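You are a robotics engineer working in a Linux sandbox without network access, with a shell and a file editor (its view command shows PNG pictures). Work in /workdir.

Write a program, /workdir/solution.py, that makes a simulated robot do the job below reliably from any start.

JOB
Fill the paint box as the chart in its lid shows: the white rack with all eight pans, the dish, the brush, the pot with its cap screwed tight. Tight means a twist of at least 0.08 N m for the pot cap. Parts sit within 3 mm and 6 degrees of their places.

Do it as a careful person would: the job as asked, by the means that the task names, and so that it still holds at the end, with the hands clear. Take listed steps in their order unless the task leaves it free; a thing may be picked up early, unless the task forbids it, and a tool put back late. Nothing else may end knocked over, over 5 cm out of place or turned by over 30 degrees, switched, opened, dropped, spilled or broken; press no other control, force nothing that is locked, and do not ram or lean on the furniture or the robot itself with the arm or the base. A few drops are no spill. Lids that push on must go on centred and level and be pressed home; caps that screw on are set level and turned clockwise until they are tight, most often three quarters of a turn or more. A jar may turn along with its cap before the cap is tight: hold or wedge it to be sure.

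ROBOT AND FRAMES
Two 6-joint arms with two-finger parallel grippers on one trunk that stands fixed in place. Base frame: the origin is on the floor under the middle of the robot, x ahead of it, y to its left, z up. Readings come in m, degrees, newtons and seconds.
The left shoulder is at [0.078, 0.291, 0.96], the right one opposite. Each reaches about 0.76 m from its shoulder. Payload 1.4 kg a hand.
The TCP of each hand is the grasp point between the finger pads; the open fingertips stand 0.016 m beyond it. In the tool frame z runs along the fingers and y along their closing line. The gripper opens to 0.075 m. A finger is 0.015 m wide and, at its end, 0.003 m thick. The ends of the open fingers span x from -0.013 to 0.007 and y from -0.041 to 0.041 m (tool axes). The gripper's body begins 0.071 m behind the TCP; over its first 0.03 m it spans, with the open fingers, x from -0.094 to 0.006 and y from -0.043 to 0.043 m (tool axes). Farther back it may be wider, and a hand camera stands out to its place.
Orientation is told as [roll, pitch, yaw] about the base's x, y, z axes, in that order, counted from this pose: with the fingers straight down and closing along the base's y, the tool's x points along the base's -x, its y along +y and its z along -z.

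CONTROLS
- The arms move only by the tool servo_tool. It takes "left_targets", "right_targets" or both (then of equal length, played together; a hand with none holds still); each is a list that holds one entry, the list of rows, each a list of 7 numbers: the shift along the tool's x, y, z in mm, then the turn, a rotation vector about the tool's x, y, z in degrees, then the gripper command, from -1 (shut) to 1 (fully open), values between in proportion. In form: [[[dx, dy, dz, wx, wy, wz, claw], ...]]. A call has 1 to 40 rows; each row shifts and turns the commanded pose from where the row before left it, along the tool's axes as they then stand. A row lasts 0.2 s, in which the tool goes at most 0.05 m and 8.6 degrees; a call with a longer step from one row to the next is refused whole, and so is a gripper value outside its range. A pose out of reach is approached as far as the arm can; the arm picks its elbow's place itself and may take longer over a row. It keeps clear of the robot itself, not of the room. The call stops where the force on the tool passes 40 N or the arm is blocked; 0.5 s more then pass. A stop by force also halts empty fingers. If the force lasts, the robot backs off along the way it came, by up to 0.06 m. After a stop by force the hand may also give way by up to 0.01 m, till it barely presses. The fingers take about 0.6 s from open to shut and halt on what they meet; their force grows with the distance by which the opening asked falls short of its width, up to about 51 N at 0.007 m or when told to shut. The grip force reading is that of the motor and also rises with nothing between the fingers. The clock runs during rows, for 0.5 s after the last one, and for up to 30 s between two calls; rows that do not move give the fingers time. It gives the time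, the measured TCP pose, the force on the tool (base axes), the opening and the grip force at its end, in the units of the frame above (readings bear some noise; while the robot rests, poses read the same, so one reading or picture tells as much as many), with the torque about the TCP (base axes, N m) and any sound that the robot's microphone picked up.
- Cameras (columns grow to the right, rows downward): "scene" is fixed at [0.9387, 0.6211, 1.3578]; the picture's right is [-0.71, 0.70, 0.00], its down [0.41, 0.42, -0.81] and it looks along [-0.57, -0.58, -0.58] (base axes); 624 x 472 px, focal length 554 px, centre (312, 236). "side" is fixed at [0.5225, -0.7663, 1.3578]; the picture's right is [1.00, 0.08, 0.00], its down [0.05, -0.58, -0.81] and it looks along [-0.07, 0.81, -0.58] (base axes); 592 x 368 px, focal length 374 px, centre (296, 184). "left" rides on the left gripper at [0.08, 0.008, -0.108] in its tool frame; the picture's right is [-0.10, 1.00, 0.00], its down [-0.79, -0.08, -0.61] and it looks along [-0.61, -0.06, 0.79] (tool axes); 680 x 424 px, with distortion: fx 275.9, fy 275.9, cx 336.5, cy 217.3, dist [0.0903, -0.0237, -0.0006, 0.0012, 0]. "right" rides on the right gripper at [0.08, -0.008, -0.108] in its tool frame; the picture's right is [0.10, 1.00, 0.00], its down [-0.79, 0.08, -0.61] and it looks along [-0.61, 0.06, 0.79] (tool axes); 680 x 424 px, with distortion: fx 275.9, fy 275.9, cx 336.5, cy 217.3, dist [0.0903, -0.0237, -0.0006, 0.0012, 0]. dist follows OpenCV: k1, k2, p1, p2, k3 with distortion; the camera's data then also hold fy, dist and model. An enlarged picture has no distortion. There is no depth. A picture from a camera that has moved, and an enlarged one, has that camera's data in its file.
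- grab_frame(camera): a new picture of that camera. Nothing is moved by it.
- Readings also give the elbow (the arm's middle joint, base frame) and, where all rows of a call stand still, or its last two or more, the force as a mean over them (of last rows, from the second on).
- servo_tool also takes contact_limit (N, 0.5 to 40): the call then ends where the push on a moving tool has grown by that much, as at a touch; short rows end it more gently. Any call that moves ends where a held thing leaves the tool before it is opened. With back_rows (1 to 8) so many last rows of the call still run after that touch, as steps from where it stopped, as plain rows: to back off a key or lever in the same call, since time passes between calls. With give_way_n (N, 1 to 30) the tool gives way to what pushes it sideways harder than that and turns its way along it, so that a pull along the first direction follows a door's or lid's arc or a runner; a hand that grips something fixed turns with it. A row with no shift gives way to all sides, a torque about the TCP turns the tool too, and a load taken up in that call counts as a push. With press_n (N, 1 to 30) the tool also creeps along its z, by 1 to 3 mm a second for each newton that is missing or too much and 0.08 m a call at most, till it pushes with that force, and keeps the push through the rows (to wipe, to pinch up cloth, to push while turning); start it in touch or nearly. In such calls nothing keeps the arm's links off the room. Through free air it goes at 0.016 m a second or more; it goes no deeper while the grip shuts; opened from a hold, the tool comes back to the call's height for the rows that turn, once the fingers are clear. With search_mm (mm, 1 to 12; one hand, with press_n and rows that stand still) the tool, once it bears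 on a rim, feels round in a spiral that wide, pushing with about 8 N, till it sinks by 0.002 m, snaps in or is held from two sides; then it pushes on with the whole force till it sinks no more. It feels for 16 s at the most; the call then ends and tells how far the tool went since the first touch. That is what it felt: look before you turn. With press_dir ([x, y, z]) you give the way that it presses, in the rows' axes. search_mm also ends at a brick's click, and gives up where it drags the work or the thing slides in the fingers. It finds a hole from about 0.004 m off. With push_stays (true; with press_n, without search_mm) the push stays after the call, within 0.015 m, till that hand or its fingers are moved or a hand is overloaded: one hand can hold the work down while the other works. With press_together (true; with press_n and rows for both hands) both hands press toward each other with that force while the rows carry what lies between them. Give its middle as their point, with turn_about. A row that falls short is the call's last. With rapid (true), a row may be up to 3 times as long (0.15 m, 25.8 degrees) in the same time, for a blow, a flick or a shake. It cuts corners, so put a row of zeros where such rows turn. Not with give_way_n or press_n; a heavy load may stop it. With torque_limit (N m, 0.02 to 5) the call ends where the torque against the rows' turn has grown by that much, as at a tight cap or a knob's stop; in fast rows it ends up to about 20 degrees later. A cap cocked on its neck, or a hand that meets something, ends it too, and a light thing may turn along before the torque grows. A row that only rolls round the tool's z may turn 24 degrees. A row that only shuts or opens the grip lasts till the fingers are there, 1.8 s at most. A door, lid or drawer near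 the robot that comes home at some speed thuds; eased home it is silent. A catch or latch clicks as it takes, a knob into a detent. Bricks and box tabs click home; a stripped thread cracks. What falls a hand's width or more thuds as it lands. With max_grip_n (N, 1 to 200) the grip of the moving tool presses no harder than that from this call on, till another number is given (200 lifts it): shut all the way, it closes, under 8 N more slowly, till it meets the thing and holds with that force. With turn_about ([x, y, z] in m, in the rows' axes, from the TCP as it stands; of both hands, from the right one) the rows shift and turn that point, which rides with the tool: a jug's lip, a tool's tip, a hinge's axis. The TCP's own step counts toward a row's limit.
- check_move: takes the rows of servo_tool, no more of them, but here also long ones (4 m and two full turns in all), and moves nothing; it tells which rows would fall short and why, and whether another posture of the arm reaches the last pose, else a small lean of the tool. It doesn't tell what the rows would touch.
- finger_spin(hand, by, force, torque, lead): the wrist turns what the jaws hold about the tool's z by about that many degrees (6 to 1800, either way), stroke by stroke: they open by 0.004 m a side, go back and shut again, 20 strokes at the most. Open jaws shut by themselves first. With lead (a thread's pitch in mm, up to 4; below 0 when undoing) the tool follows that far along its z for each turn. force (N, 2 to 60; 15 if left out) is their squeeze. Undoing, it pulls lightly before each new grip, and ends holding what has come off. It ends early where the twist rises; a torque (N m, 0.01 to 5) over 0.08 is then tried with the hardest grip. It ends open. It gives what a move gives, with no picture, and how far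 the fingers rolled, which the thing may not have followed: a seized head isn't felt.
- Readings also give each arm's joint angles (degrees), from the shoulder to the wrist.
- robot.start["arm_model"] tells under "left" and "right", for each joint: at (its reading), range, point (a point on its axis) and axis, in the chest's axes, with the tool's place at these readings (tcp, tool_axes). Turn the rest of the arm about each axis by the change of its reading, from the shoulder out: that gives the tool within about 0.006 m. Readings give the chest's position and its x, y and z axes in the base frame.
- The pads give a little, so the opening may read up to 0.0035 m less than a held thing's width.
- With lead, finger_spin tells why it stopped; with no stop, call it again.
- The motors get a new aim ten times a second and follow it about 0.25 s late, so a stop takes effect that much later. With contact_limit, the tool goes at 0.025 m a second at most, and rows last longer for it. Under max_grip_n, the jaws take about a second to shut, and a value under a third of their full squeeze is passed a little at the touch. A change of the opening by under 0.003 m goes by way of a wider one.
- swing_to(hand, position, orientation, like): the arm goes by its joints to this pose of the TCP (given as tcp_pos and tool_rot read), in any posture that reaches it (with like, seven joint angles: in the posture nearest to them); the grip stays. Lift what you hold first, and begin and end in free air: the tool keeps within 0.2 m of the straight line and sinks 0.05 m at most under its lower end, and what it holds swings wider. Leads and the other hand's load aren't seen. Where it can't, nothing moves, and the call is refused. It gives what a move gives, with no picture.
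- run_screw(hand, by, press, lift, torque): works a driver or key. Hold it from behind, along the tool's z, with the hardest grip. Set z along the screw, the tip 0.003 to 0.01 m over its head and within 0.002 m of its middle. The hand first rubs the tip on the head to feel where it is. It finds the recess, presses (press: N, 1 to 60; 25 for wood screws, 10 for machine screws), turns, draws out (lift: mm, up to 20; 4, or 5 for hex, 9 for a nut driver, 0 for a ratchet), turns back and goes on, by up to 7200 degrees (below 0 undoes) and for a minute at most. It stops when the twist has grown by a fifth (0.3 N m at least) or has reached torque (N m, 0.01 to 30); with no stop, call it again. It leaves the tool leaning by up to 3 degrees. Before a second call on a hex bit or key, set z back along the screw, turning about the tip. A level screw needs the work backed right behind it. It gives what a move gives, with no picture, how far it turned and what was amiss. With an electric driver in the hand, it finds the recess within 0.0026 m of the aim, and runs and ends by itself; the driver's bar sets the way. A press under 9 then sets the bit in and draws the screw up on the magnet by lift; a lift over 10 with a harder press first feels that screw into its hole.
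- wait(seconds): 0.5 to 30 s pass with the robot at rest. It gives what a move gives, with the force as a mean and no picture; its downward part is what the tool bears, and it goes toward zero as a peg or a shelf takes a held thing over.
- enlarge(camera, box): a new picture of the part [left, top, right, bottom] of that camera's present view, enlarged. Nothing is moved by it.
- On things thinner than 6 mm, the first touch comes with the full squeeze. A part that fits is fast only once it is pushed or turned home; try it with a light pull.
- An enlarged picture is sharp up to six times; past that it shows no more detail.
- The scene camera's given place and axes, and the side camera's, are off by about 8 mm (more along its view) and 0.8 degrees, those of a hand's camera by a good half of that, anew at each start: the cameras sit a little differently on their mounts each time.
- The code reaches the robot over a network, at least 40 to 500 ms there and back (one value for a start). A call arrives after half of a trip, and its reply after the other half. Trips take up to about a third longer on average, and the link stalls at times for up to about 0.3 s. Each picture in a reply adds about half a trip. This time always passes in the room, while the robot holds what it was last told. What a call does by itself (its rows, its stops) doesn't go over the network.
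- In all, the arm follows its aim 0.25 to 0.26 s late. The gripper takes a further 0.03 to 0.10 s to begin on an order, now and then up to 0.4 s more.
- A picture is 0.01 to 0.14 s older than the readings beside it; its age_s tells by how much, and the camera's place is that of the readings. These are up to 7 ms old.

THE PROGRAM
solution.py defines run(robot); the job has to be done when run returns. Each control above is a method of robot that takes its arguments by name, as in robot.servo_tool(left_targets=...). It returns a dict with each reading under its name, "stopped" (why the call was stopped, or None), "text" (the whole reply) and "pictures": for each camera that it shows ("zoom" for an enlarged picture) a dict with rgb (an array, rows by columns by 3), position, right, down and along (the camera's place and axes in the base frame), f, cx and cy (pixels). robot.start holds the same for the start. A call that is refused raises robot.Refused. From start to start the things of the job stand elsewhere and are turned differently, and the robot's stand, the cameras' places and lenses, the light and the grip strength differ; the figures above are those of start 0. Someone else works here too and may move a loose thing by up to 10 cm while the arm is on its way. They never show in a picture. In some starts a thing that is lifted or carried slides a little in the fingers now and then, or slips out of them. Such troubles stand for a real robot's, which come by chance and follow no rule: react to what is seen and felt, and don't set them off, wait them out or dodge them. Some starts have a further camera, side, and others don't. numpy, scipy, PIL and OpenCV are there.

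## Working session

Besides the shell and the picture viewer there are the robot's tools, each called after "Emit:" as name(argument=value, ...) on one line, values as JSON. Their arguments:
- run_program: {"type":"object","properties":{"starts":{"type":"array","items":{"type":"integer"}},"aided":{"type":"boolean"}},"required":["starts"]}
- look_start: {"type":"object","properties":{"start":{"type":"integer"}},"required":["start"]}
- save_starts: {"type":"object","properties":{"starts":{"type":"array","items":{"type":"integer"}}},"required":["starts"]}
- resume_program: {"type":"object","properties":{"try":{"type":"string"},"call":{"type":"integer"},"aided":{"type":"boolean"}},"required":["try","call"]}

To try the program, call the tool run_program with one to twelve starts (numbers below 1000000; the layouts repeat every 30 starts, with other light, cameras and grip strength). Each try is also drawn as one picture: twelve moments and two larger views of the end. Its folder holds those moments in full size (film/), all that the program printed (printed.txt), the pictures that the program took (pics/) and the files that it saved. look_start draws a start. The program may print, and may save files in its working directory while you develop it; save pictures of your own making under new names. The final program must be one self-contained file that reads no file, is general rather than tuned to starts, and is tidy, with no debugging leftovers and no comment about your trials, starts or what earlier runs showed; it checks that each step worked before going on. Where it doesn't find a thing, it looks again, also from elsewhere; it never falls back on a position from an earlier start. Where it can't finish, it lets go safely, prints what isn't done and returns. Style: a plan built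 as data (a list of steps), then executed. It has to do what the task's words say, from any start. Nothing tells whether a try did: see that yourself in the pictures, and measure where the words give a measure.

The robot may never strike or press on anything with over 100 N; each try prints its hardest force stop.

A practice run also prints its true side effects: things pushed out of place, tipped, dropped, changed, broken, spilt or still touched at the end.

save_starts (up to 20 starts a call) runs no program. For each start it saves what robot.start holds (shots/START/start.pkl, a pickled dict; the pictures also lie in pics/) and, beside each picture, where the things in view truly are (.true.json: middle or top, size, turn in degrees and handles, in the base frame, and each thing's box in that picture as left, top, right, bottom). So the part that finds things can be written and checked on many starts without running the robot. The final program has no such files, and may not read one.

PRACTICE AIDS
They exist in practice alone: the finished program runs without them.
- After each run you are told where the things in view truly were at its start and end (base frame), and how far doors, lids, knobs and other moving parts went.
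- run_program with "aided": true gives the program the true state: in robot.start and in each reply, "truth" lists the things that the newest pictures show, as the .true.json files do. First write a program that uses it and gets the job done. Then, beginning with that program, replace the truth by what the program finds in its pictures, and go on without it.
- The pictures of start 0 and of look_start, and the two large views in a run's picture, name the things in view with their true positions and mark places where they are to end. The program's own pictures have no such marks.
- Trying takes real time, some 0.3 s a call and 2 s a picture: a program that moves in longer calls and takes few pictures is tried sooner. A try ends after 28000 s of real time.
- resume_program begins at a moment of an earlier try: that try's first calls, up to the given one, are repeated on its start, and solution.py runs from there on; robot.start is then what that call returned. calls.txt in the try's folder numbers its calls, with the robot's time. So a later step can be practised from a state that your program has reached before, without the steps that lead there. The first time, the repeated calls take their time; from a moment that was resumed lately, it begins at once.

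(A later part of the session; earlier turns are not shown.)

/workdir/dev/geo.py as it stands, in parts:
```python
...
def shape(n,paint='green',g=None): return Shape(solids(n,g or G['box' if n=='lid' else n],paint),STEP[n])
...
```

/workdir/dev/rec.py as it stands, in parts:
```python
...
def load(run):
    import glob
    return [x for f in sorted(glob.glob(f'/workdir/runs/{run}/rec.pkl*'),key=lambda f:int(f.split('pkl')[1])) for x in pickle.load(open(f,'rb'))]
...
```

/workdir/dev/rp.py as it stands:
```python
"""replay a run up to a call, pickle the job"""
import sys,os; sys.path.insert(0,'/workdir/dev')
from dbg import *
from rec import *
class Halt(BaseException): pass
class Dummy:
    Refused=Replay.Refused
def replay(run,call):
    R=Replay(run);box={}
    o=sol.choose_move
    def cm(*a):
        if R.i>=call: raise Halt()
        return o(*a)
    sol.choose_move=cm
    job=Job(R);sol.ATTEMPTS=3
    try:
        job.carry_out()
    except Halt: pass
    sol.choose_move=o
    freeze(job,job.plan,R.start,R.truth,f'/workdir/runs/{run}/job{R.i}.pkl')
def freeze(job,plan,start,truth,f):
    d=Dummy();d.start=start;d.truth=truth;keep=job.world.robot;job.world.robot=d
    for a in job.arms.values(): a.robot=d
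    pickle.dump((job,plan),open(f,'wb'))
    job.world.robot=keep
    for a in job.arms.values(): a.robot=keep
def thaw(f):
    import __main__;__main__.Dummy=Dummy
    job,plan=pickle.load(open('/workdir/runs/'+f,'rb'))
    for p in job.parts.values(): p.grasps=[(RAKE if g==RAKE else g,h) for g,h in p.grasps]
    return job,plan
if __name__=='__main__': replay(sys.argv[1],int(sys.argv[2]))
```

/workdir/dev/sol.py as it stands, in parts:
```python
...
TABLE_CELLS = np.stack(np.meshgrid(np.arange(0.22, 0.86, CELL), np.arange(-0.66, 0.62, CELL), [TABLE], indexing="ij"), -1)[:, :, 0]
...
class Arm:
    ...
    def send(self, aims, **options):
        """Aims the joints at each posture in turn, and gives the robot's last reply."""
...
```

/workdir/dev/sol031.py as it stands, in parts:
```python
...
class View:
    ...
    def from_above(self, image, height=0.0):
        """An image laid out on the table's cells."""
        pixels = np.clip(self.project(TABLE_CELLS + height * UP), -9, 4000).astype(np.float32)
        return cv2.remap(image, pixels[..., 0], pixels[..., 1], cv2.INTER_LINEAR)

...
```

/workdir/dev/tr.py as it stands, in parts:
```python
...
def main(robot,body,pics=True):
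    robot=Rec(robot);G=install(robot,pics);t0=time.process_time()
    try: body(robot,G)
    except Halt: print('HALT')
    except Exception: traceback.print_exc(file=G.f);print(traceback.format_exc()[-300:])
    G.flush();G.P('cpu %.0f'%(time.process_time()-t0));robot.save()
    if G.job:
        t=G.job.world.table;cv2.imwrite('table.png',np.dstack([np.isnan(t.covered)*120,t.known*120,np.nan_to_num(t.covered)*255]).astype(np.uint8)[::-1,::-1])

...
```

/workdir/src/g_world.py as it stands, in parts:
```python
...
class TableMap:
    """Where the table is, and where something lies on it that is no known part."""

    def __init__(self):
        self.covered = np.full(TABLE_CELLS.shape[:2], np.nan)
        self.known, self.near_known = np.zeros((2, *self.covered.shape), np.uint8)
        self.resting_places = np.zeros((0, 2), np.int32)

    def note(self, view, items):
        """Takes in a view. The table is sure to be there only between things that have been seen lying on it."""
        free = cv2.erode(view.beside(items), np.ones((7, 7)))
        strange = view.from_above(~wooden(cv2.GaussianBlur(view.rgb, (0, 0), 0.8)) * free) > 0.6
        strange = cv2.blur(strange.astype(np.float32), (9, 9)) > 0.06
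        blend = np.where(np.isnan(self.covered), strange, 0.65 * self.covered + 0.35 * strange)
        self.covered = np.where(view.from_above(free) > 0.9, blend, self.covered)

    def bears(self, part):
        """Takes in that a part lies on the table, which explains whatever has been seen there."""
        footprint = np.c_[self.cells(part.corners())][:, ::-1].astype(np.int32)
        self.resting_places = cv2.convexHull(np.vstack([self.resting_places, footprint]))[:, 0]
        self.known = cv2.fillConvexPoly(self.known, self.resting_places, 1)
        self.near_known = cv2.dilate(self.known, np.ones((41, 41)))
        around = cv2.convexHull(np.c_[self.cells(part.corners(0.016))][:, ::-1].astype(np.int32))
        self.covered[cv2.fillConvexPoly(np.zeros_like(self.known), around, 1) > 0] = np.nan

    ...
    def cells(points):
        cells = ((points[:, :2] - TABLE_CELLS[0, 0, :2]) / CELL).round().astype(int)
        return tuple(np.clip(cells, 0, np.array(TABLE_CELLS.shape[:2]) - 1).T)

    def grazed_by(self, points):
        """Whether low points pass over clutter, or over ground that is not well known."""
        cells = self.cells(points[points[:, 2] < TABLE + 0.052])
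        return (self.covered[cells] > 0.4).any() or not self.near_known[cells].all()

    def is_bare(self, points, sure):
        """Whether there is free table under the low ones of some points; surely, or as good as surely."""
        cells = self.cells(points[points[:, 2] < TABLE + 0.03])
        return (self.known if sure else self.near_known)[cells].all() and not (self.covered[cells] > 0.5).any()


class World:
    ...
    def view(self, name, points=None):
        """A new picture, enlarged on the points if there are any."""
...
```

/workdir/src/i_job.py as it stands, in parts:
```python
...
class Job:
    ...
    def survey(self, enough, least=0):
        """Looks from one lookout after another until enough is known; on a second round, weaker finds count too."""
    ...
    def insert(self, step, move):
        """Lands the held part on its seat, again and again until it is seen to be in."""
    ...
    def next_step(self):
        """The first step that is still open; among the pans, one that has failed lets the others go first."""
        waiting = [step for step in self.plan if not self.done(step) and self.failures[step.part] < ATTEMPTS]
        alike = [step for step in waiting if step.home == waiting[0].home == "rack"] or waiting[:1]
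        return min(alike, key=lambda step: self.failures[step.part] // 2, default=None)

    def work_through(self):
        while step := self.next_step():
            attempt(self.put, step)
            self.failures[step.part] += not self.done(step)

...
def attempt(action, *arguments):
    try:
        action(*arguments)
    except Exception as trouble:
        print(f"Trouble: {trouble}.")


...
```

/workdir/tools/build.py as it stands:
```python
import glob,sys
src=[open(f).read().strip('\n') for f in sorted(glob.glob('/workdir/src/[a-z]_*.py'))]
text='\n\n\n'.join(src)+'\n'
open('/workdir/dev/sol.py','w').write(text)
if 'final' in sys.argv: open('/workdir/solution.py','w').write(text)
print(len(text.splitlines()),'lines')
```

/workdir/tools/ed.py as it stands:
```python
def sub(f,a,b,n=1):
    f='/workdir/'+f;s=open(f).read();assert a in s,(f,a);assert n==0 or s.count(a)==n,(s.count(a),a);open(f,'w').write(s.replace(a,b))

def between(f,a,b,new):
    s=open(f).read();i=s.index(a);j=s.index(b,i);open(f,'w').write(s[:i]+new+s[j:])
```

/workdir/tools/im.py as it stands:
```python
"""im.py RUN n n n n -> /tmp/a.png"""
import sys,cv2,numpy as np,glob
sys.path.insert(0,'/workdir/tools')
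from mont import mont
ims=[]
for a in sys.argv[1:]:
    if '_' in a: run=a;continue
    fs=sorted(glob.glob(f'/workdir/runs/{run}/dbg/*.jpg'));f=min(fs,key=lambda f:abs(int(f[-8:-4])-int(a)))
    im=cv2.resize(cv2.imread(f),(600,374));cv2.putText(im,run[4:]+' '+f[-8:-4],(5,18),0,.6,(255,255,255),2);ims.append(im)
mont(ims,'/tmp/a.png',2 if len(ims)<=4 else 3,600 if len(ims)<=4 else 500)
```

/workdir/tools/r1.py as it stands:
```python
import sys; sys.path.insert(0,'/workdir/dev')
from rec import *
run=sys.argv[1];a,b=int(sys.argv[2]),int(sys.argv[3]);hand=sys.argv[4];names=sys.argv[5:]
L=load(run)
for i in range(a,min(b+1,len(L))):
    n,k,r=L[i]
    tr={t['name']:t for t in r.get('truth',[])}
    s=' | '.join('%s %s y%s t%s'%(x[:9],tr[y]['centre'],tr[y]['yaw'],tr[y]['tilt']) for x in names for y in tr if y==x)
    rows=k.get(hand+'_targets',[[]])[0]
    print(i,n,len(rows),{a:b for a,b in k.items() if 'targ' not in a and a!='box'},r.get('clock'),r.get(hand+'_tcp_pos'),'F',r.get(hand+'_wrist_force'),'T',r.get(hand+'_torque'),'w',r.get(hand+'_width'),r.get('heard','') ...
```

View /tmp/a.png

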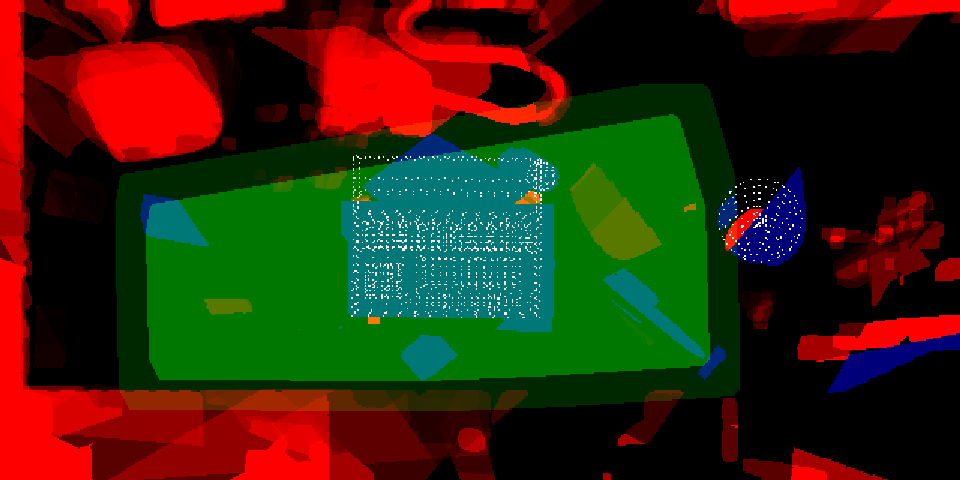

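```bash
cd /workdir; rm -rf src_old7; cp -r src src_old7; python - <<'E'
import sys; sys.path.insert(0,'tools')
from ed import *
sub('src/g_world.py','''    """Where the table is, and where something lies on it that is no known part."""

    def __init__(self):
        self.covered = np.full(TABLE_CELLS.shape[:2], np.nan)
''','''    """Where the table is, and where something lies on it that is no known part.

    One view that shows something on a cell makes it suspect; it takes two to make it taken.
    """

    UNSEEN, SUSPECT, TAKEN = 0.15, 0.42, 0.5

    def __init__(self):
        self.covered = np.full(TABLE_CELLS.shape[:2], self.UNSEEN)
''')
sub('src/g_world.py','np.ones((7, 7)))\n        strange','np.ones((11, 11)))\n        strange')
sub('src/g_world.py','''        blend = np.where(np.isnan(self.covered), strange, 0.65 * self.covered + 0.35 * strange)
        self.covered = np.where(view.from_above(free) > 0.9, blend, self.covered)
''','''        self.covered += 0.35 * (strange - self.covered) * (view.from_above(free) > 0.9)
''')
sub('src/g_world.py','around, 1) > 0] = np.nan','around, 1) > 0] = self.UNSEEN')
sub('src/g_world.py','(self.covered[cells] > 0.4).any()','(self.covered[cells] > self.SUSPECT).any()')
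sub('src/g_world.py','(self.covered[cells] > 0.5).any()','(self.covered[cells] > self.TAKEN).any()')
sub('src/i_job.py','''        while step := self.next_step():
            attempt(self.put, step)
''','''        """Goes through the plan; a step that has failed twice gets a fresh look at the whole table."""
        while step := self.next_step():
            if self.failures[step.part] == 2:
                self.survey(lambda: True, 6)
            attempt(self.put, step)
''')
E
python tools/build.py; cat > tools/x5.py <<'E'
import sys; sys.path.insert(0,'/workdir/dev')
from rp import *
ims=[]
for run in sys.argv[1:]:
    log=pickle.load(open(f'/workdir/runs/{run}/maplog.pkl','rb'));c=np.full(TABLE_CELLS.shape[:2],.15)
    for e in log:
        if e[0]=='note':
            n=e[7][0]*e[7][1];raw=np.unpackbits(e[2])[:n].reshape(e[7]);vis=np.unpackbits(e[3])[:n].reshape(e[7])
            st=cv2.blur(raw.astype(np.float32),(9,9))>0.06;c+=.35*(st-c)*vis
        else:
            c[cv2.fillConvexPoly(np.zeros(c.shape,np.uint8),cv2.convexHull(np.c_[TableMap.cells(e[4])][:,::-1].astype(np.int32)),1)>0]=.15
    ims.append(np.dstack([c*0+40,(c>.42)*160,(c>.5)*255]).astype(np.uint8)[::-1,::-1])
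cv2.imwrite('/tmp/a.png',np.vstack(ims))
E
python tools/x5.py 030_start181 031_start211
```

```text
2313 lines
```

View /tmp/a.png

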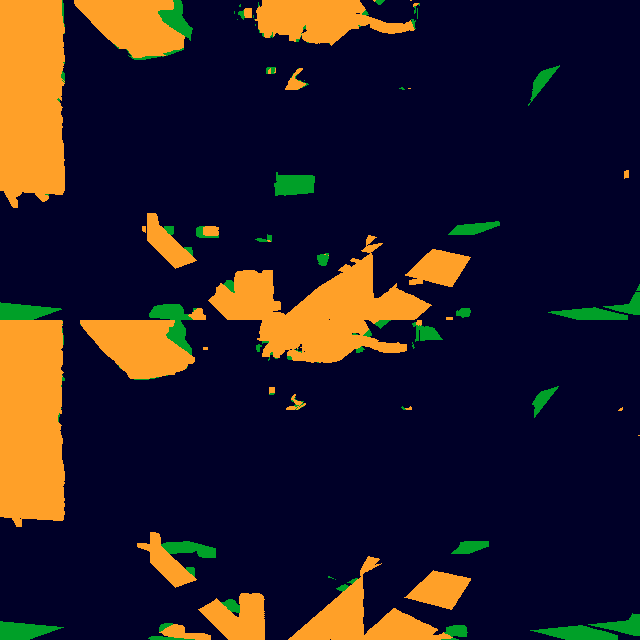

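```bash
cd /workdir; sed -n 122,150p runs/031_start219/trace.txt | cut -c1-160; echo; sed -n 160,185p runs/031_start223/trace.txt | cut -c1-160; echo; sed -n 158,175p runs/031_start228/trace.txt | cut -c1-160;  echo; sed -n 148,165p runs/031_start222/trace.txt | cut -c1-160
```

```text
[249 459]    surprise 1.5
[252 463]    surprise 0.4
[252 463]  SEAT rack q0.83 c1.00 s0.87 [ 0.   0.2  0.3  0.  -0.2  0.1] true [0.5 0.1 0.2] yaw 0 tilt 0
[252 463] PICK dish right w 46 lean 8 cost 1.7 1.4  q [-5. 46. 84. 47. 98. 86.]
[255 479]  approached True err [-8.1 -1.5  0.1] z 0.768 tilt 0
[261 490]  held w 45.5 in hand [ 0.03  0.02 -0.16 -0.01  0.01 -0.  ]
[264 496]    poor dish 0.27 0.91
[264 496]  recover dish the dish or the box is not where it should be
[265 500]   glide err [ 0.4 -0.   3.6  0.1 -0.5 -0.1]
[265 500]  set down at [390. -60.] -15
[269 508]   glide err [ 0.   0.5 -3.6 -0.1  0.2  0.2]
[271 511]   press moved [-0.2 -0.2 -0.2  0.  -0.  -0. ] F [1.1, 1.1, 3.6]
[275 516]  set [390.88 -61.29] err [-10.1  -1.3   0.7] z 0.768 tilt 0
[276 520]   glide err [-0.1 -0.8  3.2  0.  -0.3  0.2]
[277 520]    found dish [391. -61.] err [-9.9 -1.1  0.5] z 0.768 tilt 0
[277 520] TROUBLE the dish or the box is not where it should be
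[277 520] PICK dish right w 36 lean 0 cost 1.2 1.5  q [ 39.  48.  81.  48.  89. -34.]
[279 528]  approached True err [-10.1  -1.3   0.6] z 0.768 tilt 0
[285 539]  held w 35.2 in hand [-0.44 -0.02 -0.37  0.02 -0.06  0.01]
[288 542]   sight [ 1.2 -0.5 33.2  0.4 -0.1 -0.3] q [0.74, 0.43] true [ 0.6 -0.4 32.9] yaw 180 tilt 0
[290 546]   sight [-3.4 -0.7  5.6 -0.1  0.7  0. ] q [0.71, 0.56] true [-3.4 -0.6  4.9] yaw 180 tilt 1
[294 554]   press moved [ 0.4  0.  -0.3 -0.  -0.1 -0.1] F [-1.9, -1.3, 6.3]
[295 554]   sight [-0.3 -0.1  0.4  0.3 -0.2 -0.1] q [0.7, 0.63] true [-0.5  0.5 -0.1] yaw 180 tilt 0
[295 554]    surprise 0.8
[298 558]    surprise 0.4
[298 558]  SEAT dish q0.66 c1.00 s1.00 [-0.3  0.2  0.1  0.2 -0.1 -0. ] true [-0.5  0.5 -0.1] yaw 180 tilt 0
[298 558] PICK brush right w 11.5 lean 0 cost 1.3 1.4  q [  5.  27. 122.  30.  90. -78.]
[300 565]  approached True err [-9.7 -1.4  0.6] z 0.766 tilt 15
[307 577]  held w 10.7 in hand [-0.26 -0.02 -0.24  0.03 -0.06 -0.01]

[332 632]   sight [-1.6  0.7  1.5  0.5  0.7 -0.1] q [0.88, 0.62] true [-3.   0.9  1.9] yaw 194 tilt 1
[337 640]   press moved [ 0.4  0.7 -0.5  0.1 -0.1  0.1] F [1.4, -0.6, 4.2]
[338 640]   sight [ 0.8  0.2 -1.   0.5  0.1  0.2] q [0.85, 0.64] true [ 0.  -0.  -1.1] yaw 194 tilt 0
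[338 640]    surprise 0.9
[338 640]    surprise 0.4
[355 664]    LOG 1.3 ([0.06, 0.04, 0.06, 0.03, 0.05, 0.1, 0.08, 0.09, 0.07, 0.08, 0.03, 0.05], False) true [ 0.   0.  -2.1] yaw 75 tilt 0
[356 667] PICK cap left w 37 lean 8 cost 2.6 2.6  q [23. 50. 71. 52. 94. 37.]
[358 672]  approached True err [-4.3  1.8  0. ] z 0.799 tilt 0
[379 702]    LOG 1.3 ([0.05, 0.0, 0.06, 0.04, 0.09, 0.06, 0.05, 0.07, 0.04, 0.0, 0.08, 0.07], False) true [ 0.   0.  -2.1] yaw 75 tilt 0
[381 705]  recover cap the cap is not held
[385 709]    found on seat cap False
[385 709] TROUBLE the cap is not held
[385 709] PICK cap left w 37 lean 24 cost 3.7 3.7  q [ 28.  38.  92.  29. 105.  38.]
[387 715]  approached True err [-4.1  2.   0. ] z 0.799 tilt 0
[407 745]    LOG 1.3 ([0.06, 0.07, 0.08, 0.1, 0.07, 0.04, 0.09, 0.02, 0.06, 0.05, 0.04, 0.04], False) true [ 0.   0.  -2.1] yaw 75 tilt 0
[426 772]    LOG 2.3 ([0.06, 0.06, 0.06, 0.07, 0.1, 0.08, 0.06, 0.04, 0.07, 0.04, 0.07, 0.1], np.False_) true [-0.   0.  -3.1] yaw -45 tilt 0
[446 802]    LOG 3.1 ([0.06, 0.1, 0.03, 0.08, 0.11, 0.06, 0.06, 0.09, 0.1, 0.1, 0.13, 0.09], np.False_) true [ 0.   0.  -4.1] yaw 196 tilt 0
[468 834]    LOG 4.1 ([0.05, 0.09, 0.07, 0.05, 0.04, 0.07, 0.07, 0.09, 0.07, 0.09, 0.08, 0.04], np.False_) true [ 0.   0.  -5.1] yaw 76 tilt 0
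[487 861]    LOG 5.2 ([0.08, 0.06, 0.07, 0.07, 0.03, 0.05, 0.09, 0.08, 0.08, 0.09, 0.05, 0.04], np.False_) true [ 0.   0.  -6.1] yaw -43 tilt 0
[508 892]    LOG 6.1 ([0.05, 0.11, 0.1, 0.09, 0.08, 0.06, 0.06, 0.09, 0.1, 0.1, 0.14, 0.15], np.False_) true [ 0.   0.  -6.1] yaw 202 tilt 0
[516 902]    LOG 6.2 ([0.14, 0.26], np.True_) true [-0.   0.  -7.1] yaw 194 tilt 0
[525 914]    LOG 6.2 ([0.13, 0.29], np.True_) true [ 0.   0.  -7.1] yaw 194 tilt 0
[527 917]    surprise 0.5
[527 917]  SEAT cap q0.85 c1.00 s1.00 [ 0.3  0.1  0.2 -0.1  0.2 -0. ] true [ 0.   0.  -7.1] yaw 194 tilt 0
[529 920]    surprise 0.2
[529 920]    surprise 0.4

[359 770]    surprise 0.2
[359 770]  SEAT dish q0.69 c1.00 s0.99 [ 0.  -0.   0.1  0.1 -0.1 -0.2] true [-0.   0.  -0.1] yaw 0 tilt 0
[359 770] PICK brush right w 11.5 lean 0 cost 1.6 1.8  q [-23.  50.  79.  52.  90.  57.]
[361 778]  approached True err [4.2 5.2 0.1] z 0.766 tilt 15
[366 788]  held w 10.7 in hand [-0.48  0.   -0.29 -0.02  0.11 -0.02]
[368 792]  recover brush the right arm was stopped: stopped in row 9 (right hand): the held thing left the tool; the commanded pose is now the measured one
[371 796]    found brush [ 472. -412.] err [2.  4.3 0. ] z 0.766 tilt 5
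[371 796] TROUBLE the right arm was stopped: stopped in row 9 (right hand): the held thing left the tool; the commanded pose is now the measured one
[371 796] PICK brush right w 11.5 lean 0 cost 1.5 1.8  q [-21.  50.  80.  52.  90.  63.]
[373 800]  approached True err [3.2 5.  0.9] z 0.766 tilt 5
[379 812]   glide err [ 0.9 -0.5  3.1 -0.2 -0.3  0.2]
[379 812]  held w 11.0 in hand [-0.3   0.    0.3  -0.    0.34  0.  ]
[382 816]   sight [-1.6  0.2 32.   0.6  0.2  0.1] q [0.66, 0.91] true [-2.   0.  31.5] yaw 0 tilt 6
[385 821]   sight [-0.9 -0.5 11.1 -0.2  0.3 -0.4] q [0.47, 0.93] true [-1.  -1.  10.5] yaw -1 tilt 6
[391 833]   press moved [-0.1 -0.3 -0.5 -0.1 -0.   0.1] F [2.5, 0.0, 10.7]
[392 833]   sight [-0.1  0.1  0.3  0.2 -0.4 -0.3] q [0.55, 0.9] true [-0.   0.   0.5] yaw 0 tilt 7
[392 833]    surprise 0.5
[395 838]    surprise 0.3

[280 611]   glide err [ 0.2  0.9 -3.   0.2  0.3  0. ]
[282 614]   press moved [-0.1 -0.2 -0.1 -0.1  0.  -0. ] F [0.5, -0.8, 3.0]
[285 618]  set [464.48 -30.87] err [ 0.5 -1.9  0.3] z 0.774 tilt 0
[285 618] PICK rack right w 10.6 lean 36 cost 3.2 3.7  q [ 38.  39.  98.  14. 111.  36.]
[288 632]  approached True err [ 0.6 -1.7  0.1] z 0.774 tilt 0
[295 648]  recover rack the right arm was stopped: stopped in row 10 (right hand): the held thing left the tool; the commanded pose is now the measured one
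[297 649]    found rack [460. -30.] err [-0.  -1.2 -0.6] z 0.774 tilt 0
[297 649] TROUBLE the right arm was stopped: stopped in row 10 (right hand): the held thing left the tool; the commanded pose is now the measured one
[297 649] PICK rack right w 10.6 lean 36 cost 5.5 3.7  q [ 39.  39.  99.  13. 111.  35.]
[299 653]  approached True err [ 0.  -1.4 -0.7] z 0.774 tilt 0
[304 665]   glide err [ 2.7  1.   5.   0.5 -0.7 -0.1]
[304 665]  held w 10.9 in hand [-0.16  0.02 -0.41 -0.01  0.04 -0.02]
[307 670]   sight [-3.4 -2.  28.5 -0.3  0.9  0.1] q [0.78, 0.7] true [-3.3 -1.5 28.2] yaw 1 tilt 1
[312 682]   sight [-2.   0.1  5.5  0.   0.4  0.1] q [0.78, 0.72] true [-2.5  0.6  5.2] yaw 1 tilt 0
[317 693]   settle 5 [ 0.3  0.   0.5  0.1  0.  -0.1]
[320 699]   press moved [-0.  -0.3  0.2 -0.1  0.2 -0.2] F [3.2, 0.6, 9.9]
[321 699]   sight [-0.2 -0.4  0.6 -0.1  0.1  0.1] q [0.75, 0.73] true [-0.4 -0.3  0.2] yaw 1 tilt 0
[321 699]    surprise 1.2
```

```bash
cd /workdir; python tools/r1.py 031_start223 376 386 left 2>&1 | cut -c1-260; python tools/im.py 031_start219 263 264; cat src/f_arm.py | sed -n 70,191p
```

```text
376 servo_tool 3 {} 692.6 [0.4833, 0.1104, 0.8125] F [0.4, 1.4, -0.5] T [-0.01, 0.01, 0.01] w 0.0578  
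377 servo_tool 40 {} 701.3 [0.4796, 0.1055, 0.8196] F [4.3, -2.8, -0.7] T [0.09, 0.06, -0.06] w 0.0578  
378 servo_tool 1 {} 702.1 [0.4788, 0.1057, 0.8197] F [-3.4, 0.6, -0.6] T [0.0, -0.04, 0.01] w 0.0578  
379 enlarge 
380 servo_tool 5 {} 704.1 [0.4803, 0.1044, 0.8165] F [-1.1, 0.2, 0.2] T [-0.02, -0.04, 0.01] w 0.0578  
381 servo_tool 3 {'max_grip_n': 15} 705.3 [0.4794, 0.1041, 0.8149] F [-4.6, 1.3, 0.7] T [-0.03, -0.07, 0.03] w 0.0417  
382 servo_tool 3 {} 706.5 [0.4797, 0.1041, 0.8151] F [0.9, -0.5, 0.7] T [0.03, -0.04, 0.01] w 0.051  
383 servo_tool 10 {} 709.1 [0.4794, 0.1048, 0.8471] F [-1.5, 0.7, -0.1] T [0.0, -0.02, 0.05] w 0.051  
384 grab_frame 
385 enlarge 
386 servo_tool 11 {} 715.2 [0.4747, 0.1036, 0.8482] F [-0.1, -0.4, 0.5] T [-0.04, -0.01, -0.01] w 0.051  
    def rows_to(self, target):
        """The rows that aim the joints at a posture, higher by what the load makes them sag."""
        claw, rows = float(np.clip(2 * self.opening / FULL_WIDTH - 1, -1, 1)), []
        q = target + jacobian(self.hand, target, forward(self.hand, target)[:3, 3])[2] * self.load / STIFFNESS
        start, way = self.aim, offset(forward(self.hand, q), self.aim)
        count = int(max(np.linalg.norm(way[:3]) / 0.048, np.linalg.norm(way[3:]) / (8.3 * DEG))) + 1
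        for k in range(1, count + 1):
            step = inverse(self.aim) @ nudge(start, way * k / count)
            move, twist = (step[:3, 3] / MM).round(1), (turn_vector(step[:3, :3]) / DEG).round(2)
            self.aim = self.aim @ pose(turn(twist * DEG), move * MM)
            rows.append([*move.tolist(), *twist.tolist(), claw])
        return rows

    def send(self, aims, **options):
        """Aims the joints at each posture in turn, and gives the robot's last reply."""
        rows = [row for target in aims for row in self.rows_to(target)]
        for first in range(0, len(rows), 40):
            try:
                reply = self.robot.servo_tool(**{f"{self.hand}_targets": [rows[first:first + 40]]}, **options)
            except self.robot.Refused as refusal:
                reply = {**self.robot.wait(seconds=0.5), "stopped": str(refusal)}
            self.width = reply[f"{self.hand}_width"]
            self.read(reported_pose(reply, self.hand))
            short = [key for key in reply if "out of reach" in key]
            if reply["stopped"] or short:
                self.renew_aim(reply)
                raise Trouble(f"the {self.hand} arm was stopped: {reply['stopped'] or short[0]}")
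        return reply

    def renew_aim(self, reply):
        """After a stop the robot's aim is not known; a swing to where the tool stands sets it."""
        self.aim = reported_pose(reply, self.hand)
        with contextlib.suppress(self.robot.Refused):
            reply = self.robot.swing_to(hand=self.hand, position=reply[f"{self.hand}_tcp_pos"], orientation=reply[f"{self.hand}_tool_rot"])
            self.read(reported_pose(reply, self.hand))

    def trail(self, q):
        return TRAIL + BURDENED_TRAIL * np.abs(burden(self.hand, q))

    def follow(self, postures, pace=3.5 * DEG, **options):
        """Goes through postures, aiming ahead by what the joints trail, and comes to rest without strain."""
        aims, last = [], self.q
        for q in postures:
            lead = self.trail(q) * np.tanh((q - last) / (0.3 * DEG))
            count = int(max(np.abs(q - last).max() / pace, np.abs(offset(forward(self.hand, q), forward(self.hand, last))[3:]).sum() / (1.7 * pace))) + 1
            aims += [last + (q - last) * k / count + lead for k in range(1, count + 1)]
            last = q
        return self.send([*aims, aims[-1] + TWITCH, aims[-1] - TWITCH, last + TWITCH, last], **options)

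    def glide(self, T, pace=1.0 * DEG):
        """Goes to a pose nearby, about straight."""
        start = self.tool.pose
        way = offset(T, start)
        count = int(np.linalg.norm(way[:3]) / 0.03) + 1
        postures = [self.posture(nudge(start, way * k / count)) for k in range(1, count + 1)]
        if min(map(room, postures)) < 0:
            raise Trouble(f"the {self.hand} arm cannot reach there")
        self.follow(postures, pace)

    def drag(self, T):
        """Pulls something over the table, aiming beyond the pose by what friction holds back."""
        beyond = np.zeros(6)
        for _ in range(5):
            self.glide(nudge(T, beyond), 0.7 * DEG)
            left = offset(T, self.tool.pose) / UNITS * [1, 1, 0, 0, 0, 1]
            if np.abs(left).max() < 2.5:
                break
            beyond += np.clip(left, -12, 12) * UNITS
        self.send([self.q + TWITCH, self.q])

    def error(self, T, point):
        """The twist, at a point given in the tool's frame, that would bring the tool to a pose."""
        return offset(T @ shift(*point), self.tool.pose @ shift(*point))

    def settle(self, T, point, tolerance):
        """Nudges as few joints as will do until the tool is at a pose, within a tolerance in mm and degrees."""
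        tolerance, misses = np.array(tolerance) * UNITS, []
        for _ in range(8):
            error = self.error(T, point) / tolerance
            misses.append(np.abs(error).max())
            if misses[-1] < 1 or len(misses) > 3 and min(misses[-3:]) > max(2.5, 0.8 * misses[-4]):
                break
            J = jacobian(self.hand, self.q, apply(forward(self.hand, self.q), np.array(point))) / tolerance[:, None]
            J, error, options = np.vstack([J, np.eye(6) / NUDGE_REACH]), np.pad(error, (0, 6)), []
            for moved in list(itertools.product((False, True), repeat=6))[1:]:
                change = np.linalg.lstsq(J * moved, error, rcond=1e-9)[0] * moved
                options.append((((J @ change - error) ** 2).sum() + 0.5 * ((J * NUDGE_SCATTER * moved) ** 2).sum(), tuple(change)))
            change = np.array(min(options)[1])
            change *= min(1, 1.5 * NUDGE_REACH / np.abs(change).max())
            if room(self.q + change) < -0.5:
                break
            self.nudge_joints(change)

    def nudge_joints(self, change):
        """Breaks the joints loose for a small change, and learns how much that takes."""
        start, sign = self.q, np.sign(change)
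        if sign[0]:
            change[0] += self.linkage.play + PLAY * sign[0]
        side, joint = (sign < 0).astype(int), np.arange(6)
        peak = start + change + sign * self.breakaway[side, joint]
        self.send([peak + TWITCH, peak - TWITCH, peak + TWITCH, start + change - TWITCH, start + change])
        self.breakaway[side, joint] += 0.5 * sign * np.clip(start + change - self.q, -0.3 * DEG, 0.3 * DEG)
        self.breakaway = np.clip(self.breakaway, BREAKAWAY - 0.3 * DEG, BREAKAWAY + 0.5 * DEG)

    def strain(self, force, point):
        """How far beyond the joints to aim for the tool to push with a force at a point."""
        J = jacobian(self.hand, self.q, apply(forward(self.hand, self.q), np.array(point)))
        return J[:3].T @ force / STIFFNESS

    def press(self, newtons, point):
        """Pushes straight down on what the tool touches, and lets off again."""
        strain = self.strain(-newtons * UP, point)
        strain += self.trail(self.q) * np.tanh(strain / (0.5 * DEG))
        ramp = np.linspace(0, 1, int(np.abs(strain).max() / (2 * DEG)) + 3)[1:]
        start = self.q
        self.send([start + strain * share for share in (*ramp, 1, 1)])
        pressed = self.q
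        self.send([pressed + (start + strain - pressed) * (1 - share) for share in ramp])

    def grip(self, opening, **options):
        self.opening = opening
        self.send([self.q] * 3, **options)
```

View /tmp/a.png

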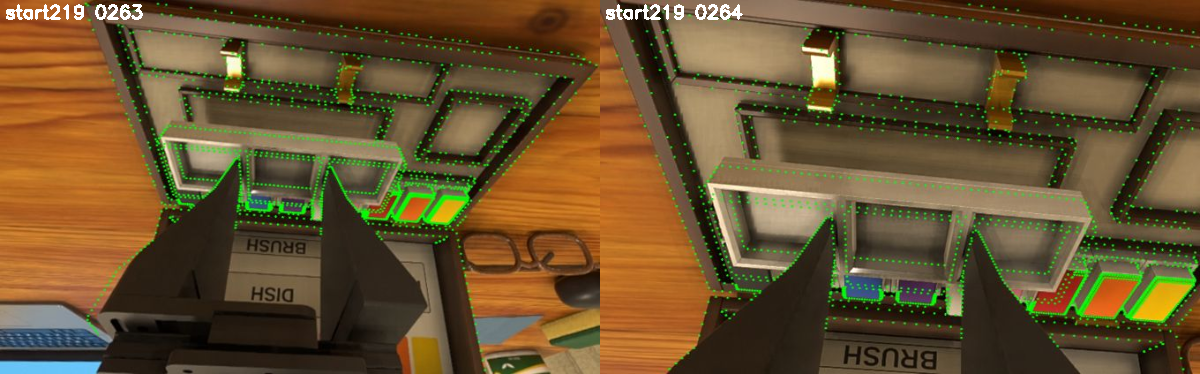

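```bash
cd /workdir; python - <<'E'
import sys; sys.path.insert(0,'tools')
from ed import *
sub('src/f_arm.py','''        self.opening = opening
        self.send([self.q] * 3, **options)''','''        """Sets the jaws and waits for them; they take longer to shut gently than to open."""
        self.opening = opening
        self.send([self.q] * (3 if opening else 6), **options)''')
E
sed -i "s/np.isnan(t.covered)\*120/t.near_known*60/" dev/tr.py; python tools/build.py; cp dev/sol.py dev/sol032.py
```

```text
2314 lines
```

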